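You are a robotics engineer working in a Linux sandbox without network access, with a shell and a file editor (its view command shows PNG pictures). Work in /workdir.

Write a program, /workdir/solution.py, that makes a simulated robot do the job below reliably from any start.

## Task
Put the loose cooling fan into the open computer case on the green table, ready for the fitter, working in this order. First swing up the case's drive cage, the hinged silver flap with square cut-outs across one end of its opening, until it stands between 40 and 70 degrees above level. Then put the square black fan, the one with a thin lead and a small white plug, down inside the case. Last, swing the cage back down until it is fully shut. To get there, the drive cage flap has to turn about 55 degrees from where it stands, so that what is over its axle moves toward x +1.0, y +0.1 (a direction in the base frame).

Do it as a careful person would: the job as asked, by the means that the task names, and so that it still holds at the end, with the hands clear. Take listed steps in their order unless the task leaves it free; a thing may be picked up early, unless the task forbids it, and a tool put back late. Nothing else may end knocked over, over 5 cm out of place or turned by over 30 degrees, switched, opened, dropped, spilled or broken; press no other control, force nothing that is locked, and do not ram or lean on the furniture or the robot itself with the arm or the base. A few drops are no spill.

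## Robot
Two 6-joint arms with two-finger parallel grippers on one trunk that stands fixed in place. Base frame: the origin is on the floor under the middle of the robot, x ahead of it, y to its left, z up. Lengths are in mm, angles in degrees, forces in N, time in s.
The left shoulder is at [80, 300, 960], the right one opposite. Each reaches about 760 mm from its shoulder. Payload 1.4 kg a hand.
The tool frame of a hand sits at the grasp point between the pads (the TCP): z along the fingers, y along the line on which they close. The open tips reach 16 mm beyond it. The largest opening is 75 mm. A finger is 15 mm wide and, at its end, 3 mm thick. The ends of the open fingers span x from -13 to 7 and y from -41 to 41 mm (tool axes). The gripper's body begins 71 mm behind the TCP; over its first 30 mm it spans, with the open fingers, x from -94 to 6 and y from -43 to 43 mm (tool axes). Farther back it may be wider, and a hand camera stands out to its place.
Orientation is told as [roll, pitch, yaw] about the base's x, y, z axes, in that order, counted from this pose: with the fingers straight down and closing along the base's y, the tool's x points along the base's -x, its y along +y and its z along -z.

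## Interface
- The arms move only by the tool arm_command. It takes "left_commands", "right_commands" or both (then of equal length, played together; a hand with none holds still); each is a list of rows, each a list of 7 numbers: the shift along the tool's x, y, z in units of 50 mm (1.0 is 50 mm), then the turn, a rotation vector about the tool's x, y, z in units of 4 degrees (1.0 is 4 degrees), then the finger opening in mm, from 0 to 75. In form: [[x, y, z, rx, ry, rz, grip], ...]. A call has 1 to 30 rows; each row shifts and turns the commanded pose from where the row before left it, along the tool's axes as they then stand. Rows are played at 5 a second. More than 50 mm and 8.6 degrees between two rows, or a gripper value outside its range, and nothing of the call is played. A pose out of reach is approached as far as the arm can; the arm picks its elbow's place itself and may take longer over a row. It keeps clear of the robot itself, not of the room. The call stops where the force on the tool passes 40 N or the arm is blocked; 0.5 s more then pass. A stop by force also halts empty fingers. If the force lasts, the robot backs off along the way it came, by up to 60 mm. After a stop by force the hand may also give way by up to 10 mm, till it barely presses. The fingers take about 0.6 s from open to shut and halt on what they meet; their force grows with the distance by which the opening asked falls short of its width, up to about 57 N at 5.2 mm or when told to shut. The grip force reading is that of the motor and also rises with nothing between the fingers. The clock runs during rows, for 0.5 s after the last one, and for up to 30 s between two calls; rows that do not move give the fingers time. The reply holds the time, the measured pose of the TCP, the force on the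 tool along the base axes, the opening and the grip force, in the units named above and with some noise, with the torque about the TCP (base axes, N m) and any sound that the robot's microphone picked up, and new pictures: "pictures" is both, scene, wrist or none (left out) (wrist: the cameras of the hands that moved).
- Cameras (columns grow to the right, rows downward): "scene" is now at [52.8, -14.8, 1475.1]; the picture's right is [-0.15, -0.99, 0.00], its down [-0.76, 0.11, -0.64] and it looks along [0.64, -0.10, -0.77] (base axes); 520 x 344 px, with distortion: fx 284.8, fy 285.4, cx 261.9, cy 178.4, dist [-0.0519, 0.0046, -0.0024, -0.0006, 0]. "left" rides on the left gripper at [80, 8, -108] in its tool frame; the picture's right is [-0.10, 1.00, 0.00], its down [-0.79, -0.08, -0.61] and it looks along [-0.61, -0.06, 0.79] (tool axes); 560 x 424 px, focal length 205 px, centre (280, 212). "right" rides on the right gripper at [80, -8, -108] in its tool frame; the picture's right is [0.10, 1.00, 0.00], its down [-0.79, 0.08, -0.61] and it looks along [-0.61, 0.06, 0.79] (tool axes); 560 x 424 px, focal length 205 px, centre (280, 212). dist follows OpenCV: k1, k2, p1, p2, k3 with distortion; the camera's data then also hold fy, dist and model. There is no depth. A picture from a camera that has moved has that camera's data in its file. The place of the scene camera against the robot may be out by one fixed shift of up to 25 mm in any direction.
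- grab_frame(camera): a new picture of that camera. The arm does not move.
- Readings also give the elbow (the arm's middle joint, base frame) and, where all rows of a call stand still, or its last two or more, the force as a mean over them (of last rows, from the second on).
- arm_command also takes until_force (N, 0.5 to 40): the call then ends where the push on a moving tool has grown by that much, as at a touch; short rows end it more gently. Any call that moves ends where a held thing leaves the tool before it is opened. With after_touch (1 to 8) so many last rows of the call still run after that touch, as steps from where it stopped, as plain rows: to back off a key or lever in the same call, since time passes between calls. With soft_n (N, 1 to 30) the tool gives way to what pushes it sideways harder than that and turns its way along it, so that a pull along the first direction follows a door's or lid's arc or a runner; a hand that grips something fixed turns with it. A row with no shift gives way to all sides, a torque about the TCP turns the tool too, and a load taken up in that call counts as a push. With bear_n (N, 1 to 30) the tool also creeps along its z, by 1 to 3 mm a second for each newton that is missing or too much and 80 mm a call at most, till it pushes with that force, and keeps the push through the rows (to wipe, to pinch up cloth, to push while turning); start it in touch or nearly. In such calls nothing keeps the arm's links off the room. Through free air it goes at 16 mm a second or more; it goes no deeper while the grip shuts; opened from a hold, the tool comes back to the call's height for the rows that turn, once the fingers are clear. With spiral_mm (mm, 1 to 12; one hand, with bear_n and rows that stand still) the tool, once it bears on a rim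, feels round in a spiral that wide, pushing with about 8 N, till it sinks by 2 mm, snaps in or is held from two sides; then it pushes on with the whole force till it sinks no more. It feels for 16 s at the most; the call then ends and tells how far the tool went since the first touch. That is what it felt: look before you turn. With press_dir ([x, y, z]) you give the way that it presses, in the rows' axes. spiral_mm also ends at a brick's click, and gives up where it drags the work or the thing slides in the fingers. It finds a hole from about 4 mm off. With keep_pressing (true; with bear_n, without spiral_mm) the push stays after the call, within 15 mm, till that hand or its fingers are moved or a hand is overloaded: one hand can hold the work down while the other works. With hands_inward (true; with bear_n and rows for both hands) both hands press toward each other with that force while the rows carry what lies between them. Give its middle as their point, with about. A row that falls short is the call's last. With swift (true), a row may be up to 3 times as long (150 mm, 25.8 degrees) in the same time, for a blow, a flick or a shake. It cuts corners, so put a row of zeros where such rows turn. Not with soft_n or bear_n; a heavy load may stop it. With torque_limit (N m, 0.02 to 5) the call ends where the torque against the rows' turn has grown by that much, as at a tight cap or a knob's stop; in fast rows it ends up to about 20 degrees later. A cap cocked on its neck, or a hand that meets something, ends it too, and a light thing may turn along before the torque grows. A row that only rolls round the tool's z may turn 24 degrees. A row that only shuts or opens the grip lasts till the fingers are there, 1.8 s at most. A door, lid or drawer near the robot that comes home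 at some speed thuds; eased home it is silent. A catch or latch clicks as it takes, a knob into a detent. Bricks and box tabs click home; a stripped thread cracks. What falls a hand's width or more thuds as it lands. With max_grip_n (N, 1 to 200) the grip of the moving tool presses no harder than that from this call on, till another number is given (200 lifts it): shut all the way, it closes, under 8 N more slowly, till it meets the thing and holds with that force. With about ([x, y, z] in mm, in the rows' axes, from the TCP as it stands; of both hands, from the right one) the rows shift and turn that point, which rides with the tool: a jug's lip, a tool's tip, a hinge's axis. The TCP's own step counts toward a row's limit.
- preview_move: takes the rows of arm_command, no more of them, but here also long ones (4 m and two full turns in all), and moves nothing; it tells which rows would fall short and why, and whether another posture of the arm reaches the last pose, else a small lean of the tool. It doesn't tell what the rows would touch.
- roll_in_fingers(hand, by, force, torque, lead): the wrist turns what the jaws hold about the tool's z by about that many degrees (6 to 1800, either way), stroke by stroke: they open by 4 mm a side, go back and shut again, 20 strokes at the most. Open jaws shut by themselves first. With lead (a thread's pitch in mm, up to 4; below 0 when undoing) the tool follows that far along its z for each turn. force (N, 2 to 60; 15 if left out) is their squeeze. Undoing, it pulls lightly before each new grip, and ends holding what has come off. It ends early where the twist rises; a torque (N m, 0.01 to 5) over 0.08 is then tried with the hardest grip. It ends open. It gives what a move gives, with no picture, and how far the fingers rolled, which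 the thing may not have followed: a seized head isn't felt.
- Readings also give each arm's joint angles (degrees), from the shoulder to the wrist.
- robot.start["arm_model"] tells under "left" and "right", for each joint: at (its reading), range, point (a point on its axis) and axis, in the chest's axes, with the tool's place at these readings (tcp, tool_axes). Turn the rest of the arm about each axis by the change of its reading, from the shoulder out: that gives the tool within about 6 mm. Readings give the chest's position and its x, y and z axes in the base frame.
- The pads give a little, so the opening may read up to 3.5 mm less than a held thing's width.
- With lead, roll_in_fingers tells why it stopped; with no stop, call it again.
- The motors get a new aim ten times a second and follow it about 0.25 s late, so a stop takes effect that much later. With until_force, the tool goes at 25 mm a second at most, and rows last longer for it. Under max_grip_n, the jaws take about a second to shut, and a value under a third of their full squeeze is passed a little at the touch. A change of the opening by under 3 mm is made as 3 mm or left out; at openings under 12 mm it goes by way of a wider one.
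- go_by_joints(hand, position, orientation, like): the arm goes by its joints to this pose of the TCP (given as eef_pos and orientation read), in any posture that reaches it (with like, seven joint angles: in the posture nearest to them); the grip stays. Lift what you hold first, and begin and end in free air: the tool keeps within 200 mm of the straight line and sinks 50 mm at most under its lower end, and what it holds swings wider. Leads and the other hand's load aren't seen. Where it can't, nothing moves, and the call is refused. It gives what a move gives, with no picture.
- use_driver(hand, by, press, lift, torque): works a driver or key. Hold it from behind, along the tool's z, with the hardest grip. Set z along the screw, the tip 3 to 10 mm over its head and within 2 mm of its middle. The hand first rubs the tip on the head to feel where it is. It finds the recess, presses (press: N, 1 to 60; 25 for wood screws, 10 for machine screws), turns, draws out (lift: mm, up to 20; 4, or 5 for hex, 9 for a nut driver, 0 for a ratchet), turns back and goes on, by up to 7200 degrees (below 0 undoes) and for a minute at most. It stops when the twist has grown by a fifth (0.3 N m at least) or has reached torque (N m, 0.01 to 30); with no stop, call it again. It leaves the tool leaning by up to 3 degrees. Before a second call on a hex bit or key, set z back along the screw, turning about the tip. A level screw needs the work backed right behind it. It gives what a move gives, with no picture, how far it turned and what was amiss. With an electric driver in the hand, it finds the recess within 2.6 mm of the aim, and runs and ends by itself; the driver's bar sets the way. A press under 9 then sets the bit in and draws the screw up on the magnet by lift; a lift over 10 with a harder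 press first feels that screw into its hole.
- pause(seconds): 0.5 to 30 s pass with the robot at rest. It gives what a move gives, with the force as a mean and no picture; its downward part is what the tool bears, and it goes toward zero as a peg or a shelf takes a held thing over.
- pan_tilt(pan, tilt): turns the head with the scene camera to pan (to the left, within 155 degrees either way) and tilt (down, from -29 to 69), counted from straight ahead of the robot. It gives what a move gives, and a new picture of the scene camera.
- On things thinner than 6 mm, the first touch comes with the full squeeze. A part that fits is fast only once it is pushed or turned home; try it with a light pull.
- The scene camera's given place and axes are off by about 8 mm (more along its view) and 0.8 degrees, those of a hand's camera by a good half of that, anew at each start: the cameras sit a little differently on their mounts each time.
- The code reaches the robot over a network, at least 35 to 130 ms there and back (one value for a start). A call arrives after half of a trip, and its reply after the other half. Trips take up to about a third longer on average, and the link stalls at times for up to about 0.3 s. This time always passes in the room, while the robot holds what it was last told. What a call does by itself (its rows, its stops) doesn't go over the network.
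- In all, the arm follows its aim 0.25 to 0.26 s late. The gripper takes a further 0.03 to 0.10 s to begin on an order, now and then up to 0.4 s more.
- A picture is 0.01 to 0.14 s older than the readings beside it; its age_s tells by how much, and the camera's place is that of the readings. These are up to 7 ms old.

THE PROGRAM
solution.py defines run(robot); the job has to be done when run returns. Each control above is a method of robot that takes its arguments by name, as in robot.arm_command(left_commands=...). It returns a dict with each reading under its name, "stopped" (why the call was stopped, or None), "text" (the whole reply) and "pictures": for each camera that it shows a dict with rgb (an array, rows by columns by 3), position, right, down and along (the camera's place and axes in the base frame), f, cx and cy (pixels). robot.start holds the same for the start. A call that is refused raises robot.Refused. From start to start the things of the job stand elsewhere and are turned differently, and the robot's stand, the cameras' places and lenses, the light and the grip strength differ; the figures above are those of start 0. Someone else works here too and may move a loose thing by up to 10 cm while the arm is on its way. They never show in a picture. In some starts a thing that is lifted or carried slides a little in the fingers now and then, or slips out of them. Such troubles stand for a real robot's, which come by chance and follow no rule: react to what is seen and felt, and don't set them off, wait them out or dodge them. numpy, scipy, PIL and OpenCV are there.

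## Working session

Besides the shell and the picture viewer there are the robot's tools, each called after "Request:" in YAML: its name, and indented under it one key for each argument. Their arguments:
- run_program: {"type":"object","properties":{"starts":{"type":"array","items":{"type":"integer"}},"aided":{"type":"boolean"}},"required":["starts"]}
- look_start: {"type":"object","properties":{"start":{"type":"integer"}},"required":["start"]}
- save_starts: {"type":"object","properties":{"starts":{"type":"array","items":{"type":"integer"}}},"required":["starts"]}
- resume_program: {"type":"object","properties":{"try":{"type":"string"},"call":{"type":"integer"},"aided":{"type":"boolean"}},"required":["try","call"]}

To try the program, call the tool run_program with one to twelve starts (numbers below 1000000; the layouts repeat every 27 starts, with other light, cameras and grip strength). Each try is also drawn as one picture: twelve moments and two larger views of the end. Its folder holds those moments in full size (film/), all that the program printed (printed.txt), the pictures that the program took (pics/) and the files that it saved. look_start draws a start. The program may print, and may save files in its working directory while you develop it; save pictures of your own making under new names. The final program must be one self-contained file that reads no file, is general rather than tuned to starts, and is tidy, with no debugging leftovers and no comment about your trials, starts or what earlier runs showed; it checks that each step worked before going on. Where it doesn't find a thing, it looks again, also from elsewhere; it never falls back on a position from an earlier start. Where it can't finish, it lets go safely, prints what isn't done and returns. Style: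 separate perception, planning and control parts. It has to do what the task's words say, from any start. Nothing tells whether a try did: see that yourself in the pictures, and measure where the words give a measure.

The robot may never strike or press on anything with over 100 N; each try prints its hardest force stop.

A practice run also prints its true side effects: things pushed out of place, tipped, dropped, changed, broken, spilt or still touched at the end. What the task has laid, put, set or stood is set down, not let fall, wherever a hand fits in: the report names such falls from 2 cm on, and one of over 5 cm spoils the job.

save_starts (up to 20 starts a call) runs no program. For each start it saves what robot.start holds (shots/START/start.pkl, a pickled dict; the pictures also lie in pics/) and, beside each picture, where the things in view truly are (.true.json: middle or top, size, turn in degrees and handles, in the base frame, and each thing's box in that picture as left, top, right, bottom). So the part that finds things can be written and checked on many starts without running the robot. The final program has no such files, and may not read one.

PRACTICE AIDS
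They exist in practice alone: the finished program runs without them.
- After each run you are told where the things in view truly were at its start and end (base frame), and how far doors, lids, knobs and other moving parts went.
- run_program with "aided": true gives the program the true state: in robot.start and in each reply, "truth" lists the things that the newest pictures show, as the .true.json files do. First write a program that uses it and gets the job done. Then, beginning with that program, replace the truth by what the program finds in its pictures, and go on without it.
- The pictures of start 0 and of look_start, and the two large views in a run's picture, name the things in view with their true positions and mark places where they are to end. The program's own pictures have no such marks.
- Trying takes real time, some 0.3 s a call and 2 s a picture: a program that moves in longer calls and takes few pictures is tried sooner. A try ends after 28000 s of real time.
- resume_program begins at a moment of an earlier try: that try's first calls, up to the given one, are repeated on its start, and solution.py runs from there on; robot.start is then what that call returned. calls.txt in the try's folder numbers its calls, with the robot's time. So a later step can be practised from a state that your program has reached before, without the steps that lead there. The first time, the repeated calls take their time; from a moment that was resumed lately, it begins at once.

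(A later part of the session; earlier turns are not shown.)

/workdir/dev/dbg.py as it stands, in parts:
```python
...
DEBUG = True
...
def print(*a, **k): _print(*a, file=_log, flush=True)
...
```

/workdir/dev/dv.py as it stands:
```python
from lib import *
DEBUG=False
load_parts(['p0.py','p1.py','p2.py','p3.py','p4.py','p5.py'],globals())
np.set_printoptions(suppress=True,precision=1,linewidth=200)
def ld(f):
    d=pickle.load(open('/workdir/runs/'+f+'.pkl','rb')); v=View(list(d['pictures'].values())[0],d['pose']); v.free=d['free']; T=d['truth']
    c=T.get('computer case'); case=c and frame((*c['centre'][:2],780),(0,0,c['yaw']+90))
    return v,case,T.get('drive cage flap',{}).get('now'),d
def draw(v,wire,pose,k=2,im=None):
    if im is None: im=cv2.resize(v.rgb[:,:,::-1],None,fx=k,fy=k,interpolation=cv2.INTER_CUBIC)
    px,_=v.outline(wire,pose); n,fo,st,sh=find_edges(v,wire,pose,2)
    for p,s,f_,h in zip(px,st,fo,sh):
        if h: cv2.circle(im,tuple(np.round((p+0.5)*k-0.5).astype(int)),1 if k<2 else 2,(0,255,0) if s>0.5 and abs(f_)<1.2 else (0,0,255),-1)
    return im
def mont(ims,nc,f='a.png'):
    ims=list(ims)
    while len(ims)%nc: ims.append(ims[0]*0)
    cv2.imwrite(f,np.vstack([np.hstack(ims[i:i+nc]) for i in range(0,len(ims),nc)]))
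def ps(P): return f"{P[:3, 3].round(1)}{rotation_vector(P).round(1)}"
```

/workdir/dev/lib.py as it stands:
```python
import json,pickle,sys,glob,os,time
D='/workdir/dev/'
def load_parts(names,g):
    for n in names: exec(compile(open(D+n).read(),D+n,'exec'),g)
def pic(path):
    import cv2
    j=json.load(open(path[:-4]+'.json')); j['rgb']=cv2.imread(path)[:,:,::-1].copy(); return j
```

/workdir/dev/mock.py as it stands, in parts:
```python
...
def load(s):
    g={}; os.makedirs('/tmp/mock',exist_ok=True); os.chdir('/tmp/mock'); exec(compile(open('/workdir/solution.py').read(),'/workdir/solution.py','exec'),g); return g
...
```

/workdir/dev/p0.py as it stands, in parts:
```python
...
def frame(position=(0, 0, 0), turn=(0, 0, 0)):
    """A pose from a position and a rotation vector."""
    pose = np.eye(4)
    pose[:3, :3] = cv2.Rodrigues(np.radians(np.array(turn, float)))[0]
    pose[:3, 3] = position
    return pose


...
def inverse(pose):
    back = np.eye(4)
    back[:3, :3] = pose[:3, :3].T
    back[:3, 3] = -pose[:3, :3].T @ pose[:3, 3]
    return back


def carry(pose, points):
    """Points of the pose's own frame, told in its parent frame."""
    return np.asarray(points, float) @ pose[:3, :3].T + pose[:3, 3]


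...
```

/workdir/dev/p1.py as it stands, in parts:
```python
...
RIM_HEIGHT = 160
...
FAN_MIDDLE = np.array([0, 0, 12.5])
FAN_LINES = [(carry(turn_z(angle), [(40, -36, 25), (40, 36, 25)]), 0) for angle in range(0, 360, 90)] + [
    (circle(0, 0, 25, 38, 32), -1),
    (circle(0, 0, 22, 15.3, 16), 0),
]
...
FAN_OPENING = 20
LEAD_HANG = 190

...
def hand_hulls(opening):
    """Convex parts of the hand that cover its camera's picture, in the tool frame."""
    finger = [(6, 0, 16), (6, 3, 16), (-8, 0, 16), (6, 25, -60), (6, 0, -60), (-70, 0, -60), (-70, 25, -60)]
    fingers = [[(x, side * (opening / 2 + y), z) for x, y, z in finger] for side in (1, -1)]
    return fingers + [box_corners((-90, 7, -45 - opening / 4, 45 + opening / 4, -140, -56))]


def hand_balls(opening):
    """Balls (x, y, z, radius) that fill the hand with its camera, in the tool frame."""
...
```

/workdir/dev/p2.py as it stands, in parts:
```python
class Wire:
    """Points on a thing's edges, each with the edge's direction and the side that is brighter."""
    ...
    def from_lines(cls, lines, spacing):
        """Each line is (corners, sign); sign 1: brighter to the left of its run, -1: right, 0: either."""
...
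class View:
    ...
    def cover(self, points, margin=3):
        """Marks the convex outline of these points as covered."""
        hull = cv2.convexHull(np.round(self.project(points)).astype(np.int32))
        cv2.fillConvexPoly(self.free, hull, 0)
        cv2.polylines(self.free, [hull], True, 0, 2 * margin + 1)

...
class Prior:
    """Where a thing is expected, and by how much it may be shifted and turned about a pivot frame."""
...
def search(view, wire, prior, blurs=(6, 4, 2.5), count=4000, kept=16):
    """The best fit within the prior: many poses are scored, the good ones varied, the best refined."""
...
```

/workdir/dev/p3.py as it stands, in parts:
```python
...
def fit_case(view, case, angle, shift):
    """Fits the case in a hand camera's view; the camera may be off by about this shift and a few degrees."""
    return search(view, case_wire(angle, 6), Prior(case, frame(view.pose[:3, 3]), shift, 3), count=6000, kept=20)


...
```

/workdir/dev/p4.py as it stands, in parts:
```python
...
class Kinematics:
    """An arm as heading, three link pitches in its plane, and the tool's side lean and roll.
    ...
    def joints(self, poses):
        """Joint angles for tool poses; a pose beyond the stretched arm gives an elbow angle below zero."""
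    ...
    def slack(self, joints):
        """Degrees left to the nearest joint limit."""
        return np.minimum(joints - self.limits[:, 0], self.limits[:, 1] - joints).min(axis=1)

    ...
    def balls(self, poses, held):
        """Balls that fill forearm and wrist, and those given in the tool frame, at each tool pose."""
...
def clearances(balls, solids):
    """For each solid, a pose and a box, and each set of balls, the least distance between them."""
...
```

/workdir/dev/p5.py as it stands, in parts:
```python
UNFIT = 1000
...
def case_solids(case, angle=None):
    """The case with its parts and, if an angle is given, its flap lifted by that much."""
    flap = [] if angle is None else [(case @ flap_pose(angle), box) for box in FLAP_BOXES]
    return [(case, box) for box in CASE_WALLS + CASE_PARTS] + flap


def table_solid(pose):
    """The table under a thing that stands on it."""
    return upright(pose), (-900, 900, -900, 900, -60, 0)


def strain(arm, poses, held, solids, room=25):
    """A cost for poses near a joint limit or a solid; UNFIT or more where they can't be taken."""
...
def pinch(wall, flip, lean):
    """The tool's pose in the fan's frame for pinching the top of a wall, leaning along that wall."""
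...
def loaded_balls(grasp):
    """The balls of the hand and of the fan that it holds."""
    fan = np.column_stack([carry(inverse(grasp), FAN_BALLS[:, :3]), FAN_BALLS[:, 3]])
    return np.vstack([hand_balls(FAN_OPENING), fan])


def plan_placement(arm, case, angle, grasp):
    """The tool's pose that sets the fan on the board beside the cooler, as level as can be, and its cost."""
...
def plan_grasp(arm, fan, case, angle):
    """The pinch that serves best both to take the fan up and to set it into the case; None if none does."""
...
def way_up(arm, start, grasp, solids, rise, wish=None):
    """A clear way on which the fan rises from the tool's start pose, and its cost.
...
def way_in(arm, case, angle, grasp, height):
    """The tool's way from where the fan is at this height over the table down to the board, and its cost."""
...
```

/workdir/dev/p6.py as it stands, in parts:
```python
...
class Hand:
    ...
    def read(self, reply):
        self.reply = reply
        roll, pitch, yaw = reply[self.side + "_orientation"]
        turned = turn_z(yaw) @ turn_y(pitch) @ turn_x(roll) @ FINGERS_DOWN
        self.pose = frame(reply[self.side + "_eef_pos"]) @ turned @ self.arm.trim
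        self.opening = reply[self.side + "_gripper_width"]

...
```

View /workdir/dev/a.png

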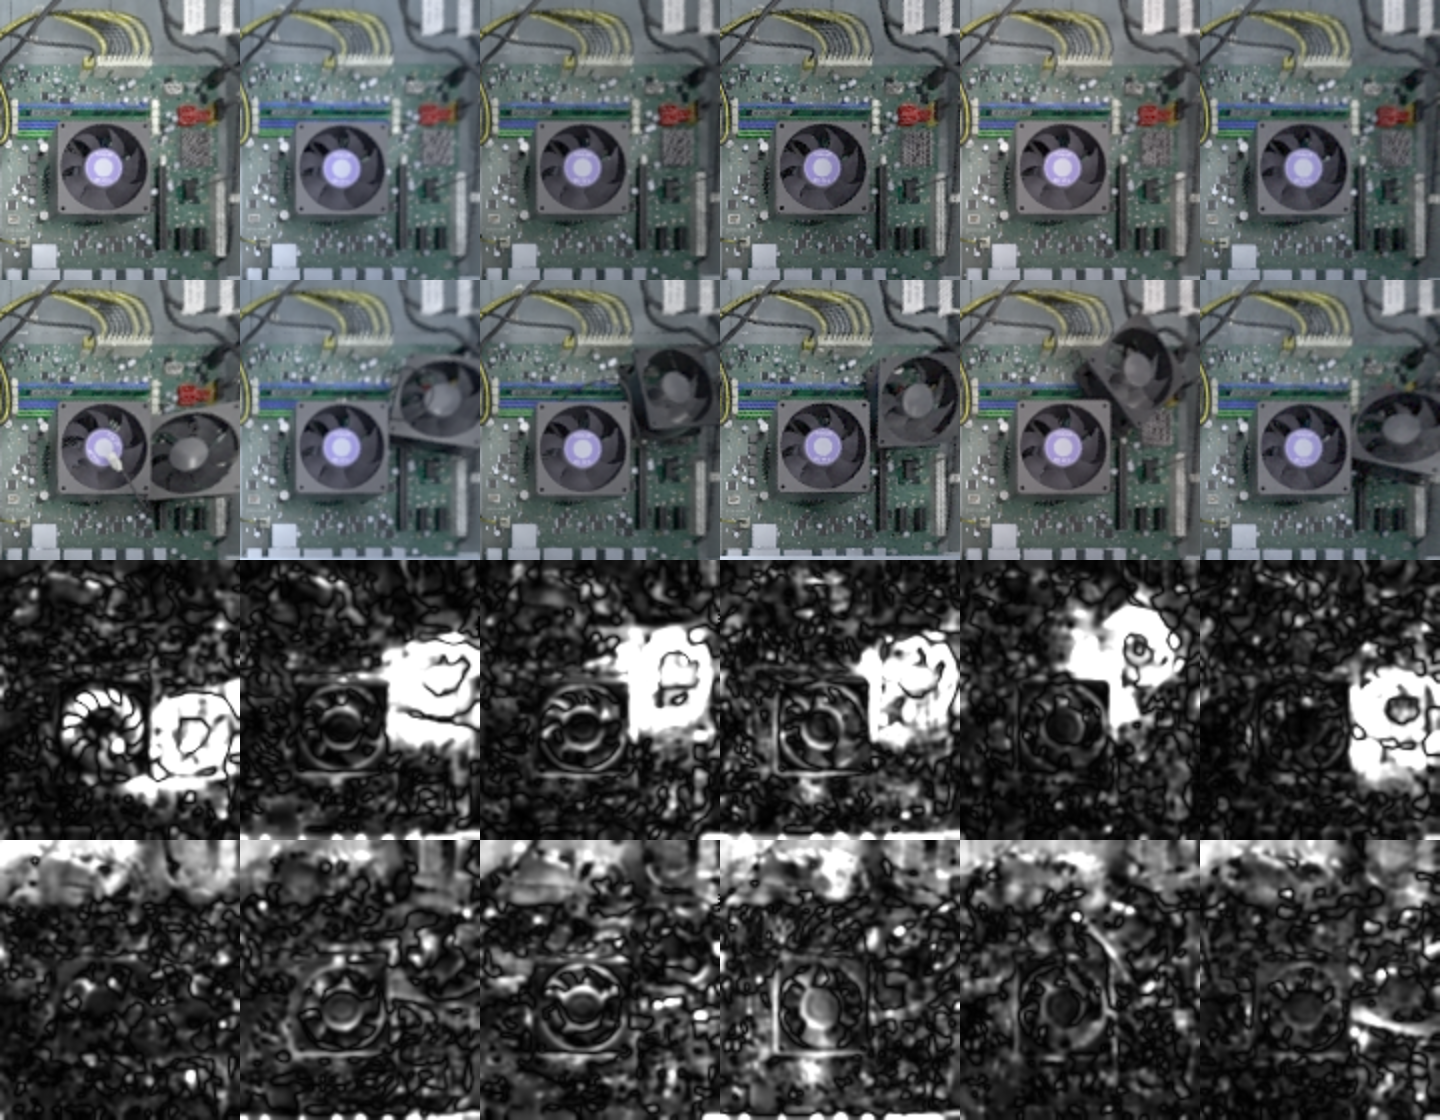

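```bash
cd /workdir/dev; sed -i 's/^LEAD_HANG = 190/LEAD_HANG = 260/' p1.py; cat > e14.py <<'E'
from lib import *
import time,sys
load_parts(['p0.py','p1.py','p2.py','p4.py','p5.py'],globals()); DEBUG=False
def truth(s):
    T={}
    for c in ['scene','right','left']:
        for t in json.load(open(f'/workdir/shots/{s}/pics/000_{c}.true.json'))['things']: T.setdefault(t['name'],t)
    return T
def true_fan(T): f = T['case fan']; return frame((*f['centre'][:2], 780), (0, 0, f['yaw']))
def true_case(T): f = T['computer case']; return frame((*f['centre'][:2], 780), (0, 0, f['yaw'] + 90))
def layout(s):
    T=truth(s); S=pickle.load(open(f'/workdir/shots/{s}/start.pkl','rb')); return true_case(T),true_fan(T) if 'case fan' in T else None,Kinematics(S,'right'),T
if __name__=='__main__':
  for s in range(27):
    C,F,K,T=layout(s)
    if F is None: print(s,'nofan'); continue
    g=plan_grasp(K,F,C,57)
    if g is None: print(s,'nograsp'); continue
    H=RIM_HEIGHT+LEAD_HANG
    wu,cu=way_up(K,F@g,g,case_solids(C,57)+[table_solid(F)],H-12)
    wi,ci=way_in(K,C,57,g,H)
    f=lambda P:(carry(inverse(C)@P@inverse(g),FAN_MIDDLE).round().astype(int).tolist(),round(np.degrees(np.arccos((P@inverse(g))[2,2]))))
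    cl=clearances(K.balls(np.array(wi),loaded_balls(g)),case_solids(C,57)).min(axis=0)
    print(s,C[:2,3].round(),'fan',f(F@g)[0][:2],'up',round(cu),f(wu[-1]),'in',round(ci),f(wi[0]),f(wi[-1]),'slack',K.slack(K.joints(np.array(wi))).min().round(),'clear',cl.min().round())
E
python3 e14.py
```

```text
0 [657.  42.] fan [-150, -313] up 5 ([-150, -313, 420], 40) in 26 ([-50, -64, 420], 79) ([-73, -122, 53], 29) slack 8.0 clear 17.0
1 [656.  99.] fan [-143, -307] up 5 ([-143, -307, 421], 50) in 29 ([-59, -64, 420], 79) ([-78, -123, 54], 30) slack 9.0 clear 15.0
2 [522. 309.] fan [11, -357] up 5 ([11, -357, 420], 45) in 50 ([-51, -63, 420], 79) ([-57, -123, 61], 41) slack 5.0 clear 12.0
3 [685.  82.] fan [-88, -260] up 5 ([-88, -275, 421], 40) in 35 ([-73, -76, 420], 71) ([-73, -121, 58], 31) slack 8.0 clear 15.0
4 [645. 125.] fan [-29, -300] up 4 ([-29, -300, 420], 40) in 34 ([-65, -74, 420], 67) ([-79, -119, 61], 31) slack 9.0 clear 15.0
5 [685.  82.] fan [-21, -357] up 4 ([-21, -357, 420], 40) in 36 ([-63, -73, 420], 72) ([-78, -118, 62], 34) slack 9.0 clear 14.0
6 [550. 303.] fan [65, -295] up 4 ([65, -295, 420], 40) in 58 ([-60, -64, 420], 82) ([-38, -122, 67], 50) slack 6.0 clear 4.0
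7 [685.  82.] fan [-120, -254] up 5 ([-120, -284, 421], 40) in 34 ([-60, -75, 420], 75) ([-75, -120, 58], 31) slack 7.0 clear 16.0
8 [678.  35.] fan [-127, -263] up 5 ([-127, -278, 421], 50) in 27 ([-61, -63, 420], 73) ([-77, -123, 53], 26) slack 9.0 clear 16.0
9 [635.  82.] fan [-52, -381] up 5 ([-52, -381, 420], 45) in 26 ([-62, -64, 420], 77) ([-77, -124, 50], 24) slack 10.0 clear 15.0
10 [685.  82.] fan [-123, -285] up 5 ([-123, -285, 420], 50) in 30 ([-60, -61, 420], 83) ([-75, -121, 56], 34) slack 5.0 clear 17.0
11 [685.  82.] fan [-18, -377] up 5 ([-33, -377, 420], 40) in 37 ([-61, -75, 420], 73) ([-76, -120, 63], 34) slack 8.0 clear 16.0
12 [654. 133.] fan [44, -314] up 4 ([44, -314, 421], 40) in 38 ([-57, -72, 420], 62) ([-83, -119, 66], 37) slack 8.0 clear 13.0
13 [628. 153.] fan [-62, -275] up 4 ([-62, -275, 421], 40) in 34 ([-15, -66, 420], 72) ([-82, -118, 65], 36) slack 9.0 clear 15.0
14 [635.  32.] fan [-141, -256] up 5 ([-141, -271, 420], 50) in 25 ([-61, -63, 420], 73) ([-76, -123, 48], 18) slack 11.0 clear 15.0
15 [635.  82.] fan [-145, -294] up 4 ([-145, -294, 420], 40) in 26 ([-63, -63, 420], 77) ([-78, -123, 50], 24) slack 9.0 clear 15.0
16 [645. 146.] fan [-116, -313] up 5 ([-116, -313, 421], 45) in 36 ([-69, -64, 420], 83) ([-67, -124, 57], 37) slack 9.0 clear 13.0
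17 [534. 305.] fan [81, -417] up 5 ([81, -417, 420], 45) in 51 ([-29, -72, 420], 99) ([-10, -116, 61], 50) slack 3.0 clear 11.0
18 [685. 132.] fan [-9, -305] up 4 ([-9, -305, 420], 40) in 46 ([-71, -74, 420], 69) ([-71, -119, 67], 42) slack 9.0 clear 12.0
19 [676. 145.] fan [-71, -307] up 5 ([-86, -308, 420], 40) in 43 ([-73, -63, 420], 78) ([-57, -122, 61], 40) slack 4.0 clear 13.0
20 [685.  82.] fan [-4, -325] up 4 ([-4, -325, 420], 35) in 36 ([-71, -75, 420], 68) ([-86, -120, 67], 38) slack 9.0 clear 14.0
21 [649.  68.] fan [-6, -338] up 5 ([-6, -338, 420], 45) in 28 ([-64, -62, 420], 66) ([-77, -122, 54], 23) slack 6.0 clear 15.0
22 [668.  71.] fan [-148, -353] up 4 ([-148, -353, 420], 40) in 28 ([-60, -64, 420], 78) ([-76, -124, 53], 30) slack 9.0 clear 14.0
23 [667. 115.] fan [10, -435] up 4 ([10, -435, 420], 40) in 38 ([-66, -74, 420], 68) ([-81, -119, 66], 37) slack 3.0 clear 13.0
24 [681. 169.] fan [-36, -296] up 4 ([-36, -296, 420], 40) in 41 ([7, -72, 420], 96) ([-36, -120, 69], 51) slack 9.0 clear 9.0
25 [635.  82.] fan [-96, -290] up 5 ([-96, -290, 421], 45) in 26 ([-59, -62, 420], 78) ([-74, -122, 51], 24) slack 9.0 clear 16.0
26 [635. 132.] fan [-46, -254] up 5 ([-46, -269, 420], 40) in 32 ([-62, -62, 420], 69) ([-77, -122, 56], 27) slack 9.0 clear 17.0
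```

```bash
cd /workdir/dev; cat > e15.py <<'E'
from e14 import *
for s in map(int,sys.argv[1:]):
    C,F,K,T=layout(s)
    PL={}
    for flip in (0,180):
        for lean in range(-55,26,10):
            P,c=plan_placement(K,C,57,pinch(0,flip,lean)); PL[flip,lean]=c
    print(s,'fan',carry(inverse(C),F[:3,3])[:2].round(),{k:round(v) for k,v in PL.items() if v<UNFIT})
    oth={n:carry(inverse(C),t['centre'])[:2].round().astype(int).tolist() for n,t in T.items() if n in('pass stamp','dust brush','graphics card','fan plug')}; print(oth)
    solids=case_solids(C,57)+[table_solid(F)]
    rel=carry(inverse(C),F[:3,3])
    for du in (100,50,0,-50,-100):
        row=[]
        for v in (-232,-245,-260,-290,-340,-400,-460):
            n=[0,0]
            for yaw in range(0,90,10):
                fan=C@frame((rel[0]+du,v,0),(0,0,yaw)); ok=[0,0]
                for (flip,lean),c in PL.items():
                    if c>UNFIT: continue
                    P=np.array([fan@pinch(w,flip,lean) for w in range(0,360,90)])
                    cs=strain(K,P,hand_balls(40),solids)+strain(K,frame((0,0,40))@P,hand_balls(40),solids)
                    if cs.min()<UNFIT:
                        ok[1]=1
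                        if flip==0 and -45<=lean<=5: ok[0]=1
                n[0]+=ok[0]; n[1]+=ok[1]
            row.append('%d/%d'%tuple(n))
        print('  u',round(rel[0]+du),*row)
E
python3 e15.py 18 24 6 0 17 14
```

```text
18 fan [  -9. -305.] {(0, -55): 27, (0, -45): 25, (0, -35): 22, (0, -25): 19, (0, -15): 17, (0, -5): 18, (0, 5): 20, (0, 15): 19, (0, 25): 18, (180, -35): 43, (180, -25): 45, (180, -15): 47, (180, -5): 48, (180, 5): 48, (180, 15): 49, (180, 25): 59}
{'fan plug': [-115, -386], 'dust brush': [92, -492], 'pass stamp': [95, -312], 'graphics card': [107, -624]}
  u 91 0/0 0/0 0/0 0/0 0/0 0/0 0/0
  u 41 0/4 0/5 0/5 0/7 1/8 4/7 3/8
  u -9 5/7 6/8 7/9 8/9 9/9 9/9 9/9
  u -59 8/9 8/9 9/9 9/9 9/9 9/9 9/9
  u -109 9/9 9/9 9/9 9/9 9/9 9/9 9/9
24 fan [ -36. -296.] {(0, -55): 30, (0, -45): 28, (0, -35): 26, (0, -25): 24, (0, -15): 23, (0, -5): 24, (0, 5): 27, (0, 15): 27, (0, 25): 28, (180, -35): 69, (180, -15): 66, (180, -5): 55, (180, 5): 57, (180, 15): 61}
{'fan plug': [-39, -426], 'dust brush': [173, -521]}
  u 64 0/0 0/2 0/4 0/5 0/7 3/8 4/9
  u 14 3/6 4/8 6/8 7/9 9/9 9/9 9/9
  u -36 7/8 8/9 9/9 9/9 9/9 9/9 9/9
  u -86 9/9 9/9 9/9 9/9 9/9 9/9 9/9
  u -136 9/9 9/9 9/9 9/9 9/9 9/9 9/9
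6 fan [  65. -295.] {(0, -55): 36, (0, -45): 35, (0, -35): 33, (0, -25): 31, (0, -15): 31, (0, -5): 30, (0, 5): 30, (0, 15): 33, (0, 25): 33}
{'fan plug': [-30, -414], 'dust brush': [189, -494], 'graphics card': [220, -623], 'pass stamp': [170, -315]}
  u 165 0/0 0/1 0/3 0/6 5/8 8/9 9/9
  u 115 0/6 2/8 5/8 7/9 9/9 9/9 9/9
  u 65 8/9 8/9 9/9 9/9 9/9 9/9 9/9
  u 15 9/9 9/9 9/9 9/9 9/9 9/9 9/9
  u -35 9/9 9/9 9/9 9/9 9/9 9/9 9/9
0 fan [-150. -313.] {(0, -55): 21, (0, -45): 18, (0, -35): 15, (0, -25): 12, (0, -15): 10, (0, -5): 9, (0, 5): 9, (0, 15): 10, (0, 25): 14, (180, -55): 19, (180, -45): 18, (180, -35): 17, (180, -25): 21, (180, -15): 25, (180, -5): 29, (180, 5): 24, (180, 15): 19, (180, 25): 18}
{'fan plug': [-142, -380], 'pass stamp': [77, -336]}
  u -50 7/8 7/9 8/9 9/9 9/9 9/9 9/9
  u -100 9/9 9/9 9/9 9/9 9/9 9/9 9/9
  u -150 9/9 9/9 9/9 9/9 9/9 9/9 9/9
  u -200 9/9 9/9 9/9 9/9 9/9 9/9 9/9
  u -250 9/9 9/9 9/9 9/9 9/9 9/9 9/9
17 fan [  81. -417.] {(0, -55): 32, (0, -45): 30, (0, -35): 28, (0, -25): 26, (0, -15): 25, (0, -5): 26, (0, 5): 25, (0, 15): 24, (0, 25): 27, (180, 15): 58}
{'fan plug': [-34, -413], 'dust brush': [179, -504], 'graphics card': [203, -634], 'pass stamp': [169, -324]}
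  u 181 0/0 0/0 0/0 0/4 0/7 6/9 7/9
  u 131 0/5 0/6 0/7 4/9 8/9 9/9 9/9
  u 81 6/9 7/9 7/9 9/9 9/9 9/9 9/9
  u 31 9/9 9/9 9/9 9/9 9/9 9/9 9/9
  u -19 9/9 9/9 9/9 9/9 9/9 9/9 9/9
14 fan [-141. -256.] {(0, -55): 17, (0, -45): 14, (0, -35): 12, (0, -25): 10, (0, -15): 8, (0, -5): 8, (0, 5): 8, (0, 15): 9, (0, 25): 13, (180, -55): 15, (180, -45): 17, (180, -35): 15, (180, -25): 18, (180, -15): 21, (180, -5): 20, (180, 5): 16, (180, 15): 12, (180, 25): 12}
{'fan plug': [-115, -386], 'pass stamp': [95, -312]}
  u -41 9/9 9/9 9/9 9/9 9/9 9/9 9/9
  u -91 9/9 9/9 9/9 9/9 9/9 9/9 9/9
  u -141 9/9 9/9 9/9 9/9 9/9 9/9 9/9
  u -191 9/9 9/9 9/9 9/9 9/9 9/9 9/9
  u -241 9/9 9/9 9/9 9/9 9/9 9/9 9/9
```

```bash
cd /workdir/dev; cat > e16.py <<'E'
from dv import *
import re
ims=[]
for r in ['015_start15','015_start24','016_start2','016_start6','016_start17','016_start18']:
    L=open(f'/workdir/runs/{r}/log.txt').read()
    wall,flip,lean=eval(re.findall(r'grasp (\(.*\))',L)[-1]); g=pinch(wall,flip,lean)
    idx=[int(x) for x in re.findall(r'case fit (\d+) \S+ \d+\n\s+trim.*\nway in',L)]
    for i in idx[::3]+[idx[-1]+4]:
        v,case,fl,d=ld(f'{r}/v{i:02d}'); tool=d['tool']
        cf=fit_case(v,case,57,14)
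        v.free[3:-3,3:-3]=1
        for hull in hand_hulls(d['opening']): v.cover(carry(tool,hull))
        near=tool@inverse(g)
        fit=search(v,Wire.from_lines(FAN_LINES,3),Prior(near,tool@frame((0,0,16)),4,5))
        t=carry(inverse(case),d['truth']['case fan']['centre'])
        print(r,i,'%.2f'%fit.share,fit.shown,ps(inverse(near)@fit.pose),'case %.2f'%cf.share,'err nominal',(carry(inverse(cf.pose)@near,FAN_MIDDLE)-t).round(),'fit',(carry(inverse(cf.pose)@fit.pose,FAN_MIDDLE)-t).round())
        if i==idx[0]:
            v.rgb=(255*(v.rgb/255.)**0.6).astype(np.uint8); ims.append(draw(v,Wire.from_lines(FAN_LINES,3),fit.pose,1))
mont(ims,3)
E
python3 e16.py
```

```text
015_start15 9 0.60 148 [-0.7 -0.4 -1.2][-1.6  0.2 -0.5] case 0.82 err nominal [-5. -2.  1.] fit [-4. -2. -0.]
015_start15 12 0.78 148 [-1.8 -1.2  0.7][-1.4  0.6 -0.4] case 0.87 err nominal [-1. -2.  0.] fit [-1. -4.  1.]
015_start15 16 0.78 148 [-1.7 -1.4  0.5][-1.8  0.5 -0.3] case 0.86 err nominal [-2. -2. -0.] fit [-1. -4.  1.]
015_start24 9 0.60 162 [-3.2  0.1 -3.5][-1.2  1.6  0.4] case 0.89 err nominal [-3.  2.  4.] fit [ 0. -1.  2.]
015_start24 12 0.68 162 [-6.4 -0.7 -1.7][-1.8  1.6  0.7] case 0.84 err nominal [-1.  4.  2.] fit [-0. -2.  1.]
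015_start24 16 0.73 161 [-6.3 -1.1 -2. ][-2.6  1.4 -0.1] case 0.73 err nominal [-2.  4.  0.] fit [-2. -2. -0.]
016_start2 9 0.59 166 [-7.8 -0.3 -5. ][-2.4  2.6  0. ] case 0.72 err nominal [-1.  6.  2.] fit [ 4.  0. -2.]
016_start2 12 0.57 167 [-7.9 -0.4 -5.4][-2.2  3.   0.6] case 0.63 err nominal [-4.  6.  2.] fit [ 1. -1. -2.]
016_start2 16 0.52 166 [-8.5 -0.9 -5.1][-2.9  3.3 -0.8] case 0.59 err nominal [-8.  7. -2.] fit [-4. -0. -5.]
016_start6 9 0.58 163 [-4.8  1.7 -1.7][1.3 2.5 0.7] case 0.77 err nominal [-1.  7.  1.] fit [ 0.  4. -2.]
016_start6 12 0.71 163 [-8.7  0.7 -0.2][0.2 1.7 0.5] case 0.75 err nominal [-0.  7. -1.] fit [-1. -1. -3.]
016_start6 16 0.65 162 [-9.   0.4  0. ][ 0.1  1.8 -0.1] case 0.75 err nominal [-1.  7. -3.] fit [-2. -1. -3.]
016_start17 9 0.70 143 [-0.8 -3.9 -1. ][ 0.5  2.  -0.3] case 0.76 err nominal [ 1. -7. -1.] fit [-1. -4. -0.]
016_start17 12 0.66 141 [-1.4 -2.7  1.4][ 1.4  1.1 -0.1] case 0.82 err nominal [ 0. -5. -2.] fit [-2. -3. -0.]
016_start17 16 0.66 142 [-0.6 -3.2  0.2][0.9 0.8 0.1] case 0.85 err nominal [ 1. -6. -1.] fit [-1. -3. -1.]
016_start18 17 0.71 160 [-4.8  0.6 -1. ][-0.1  2.   1.5] case 0.81 err nominal [2. 4. 1.] fit [ 1. -0. -1.]
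016_start18 20 0.70 160 [-3.8  1.2 -1.2][0.1 1.8 2.2] case 0.63 err nominal [ 1.  4. -2.] fit [-0.  1. -3.]
016_start18 24 0.64 163 [-1.6  2.7 -1.7][-0.3  1.8 -1.6] case 0.66 err nominal [ 1.  5. -3.] fit [-0.  3. -6.]
```

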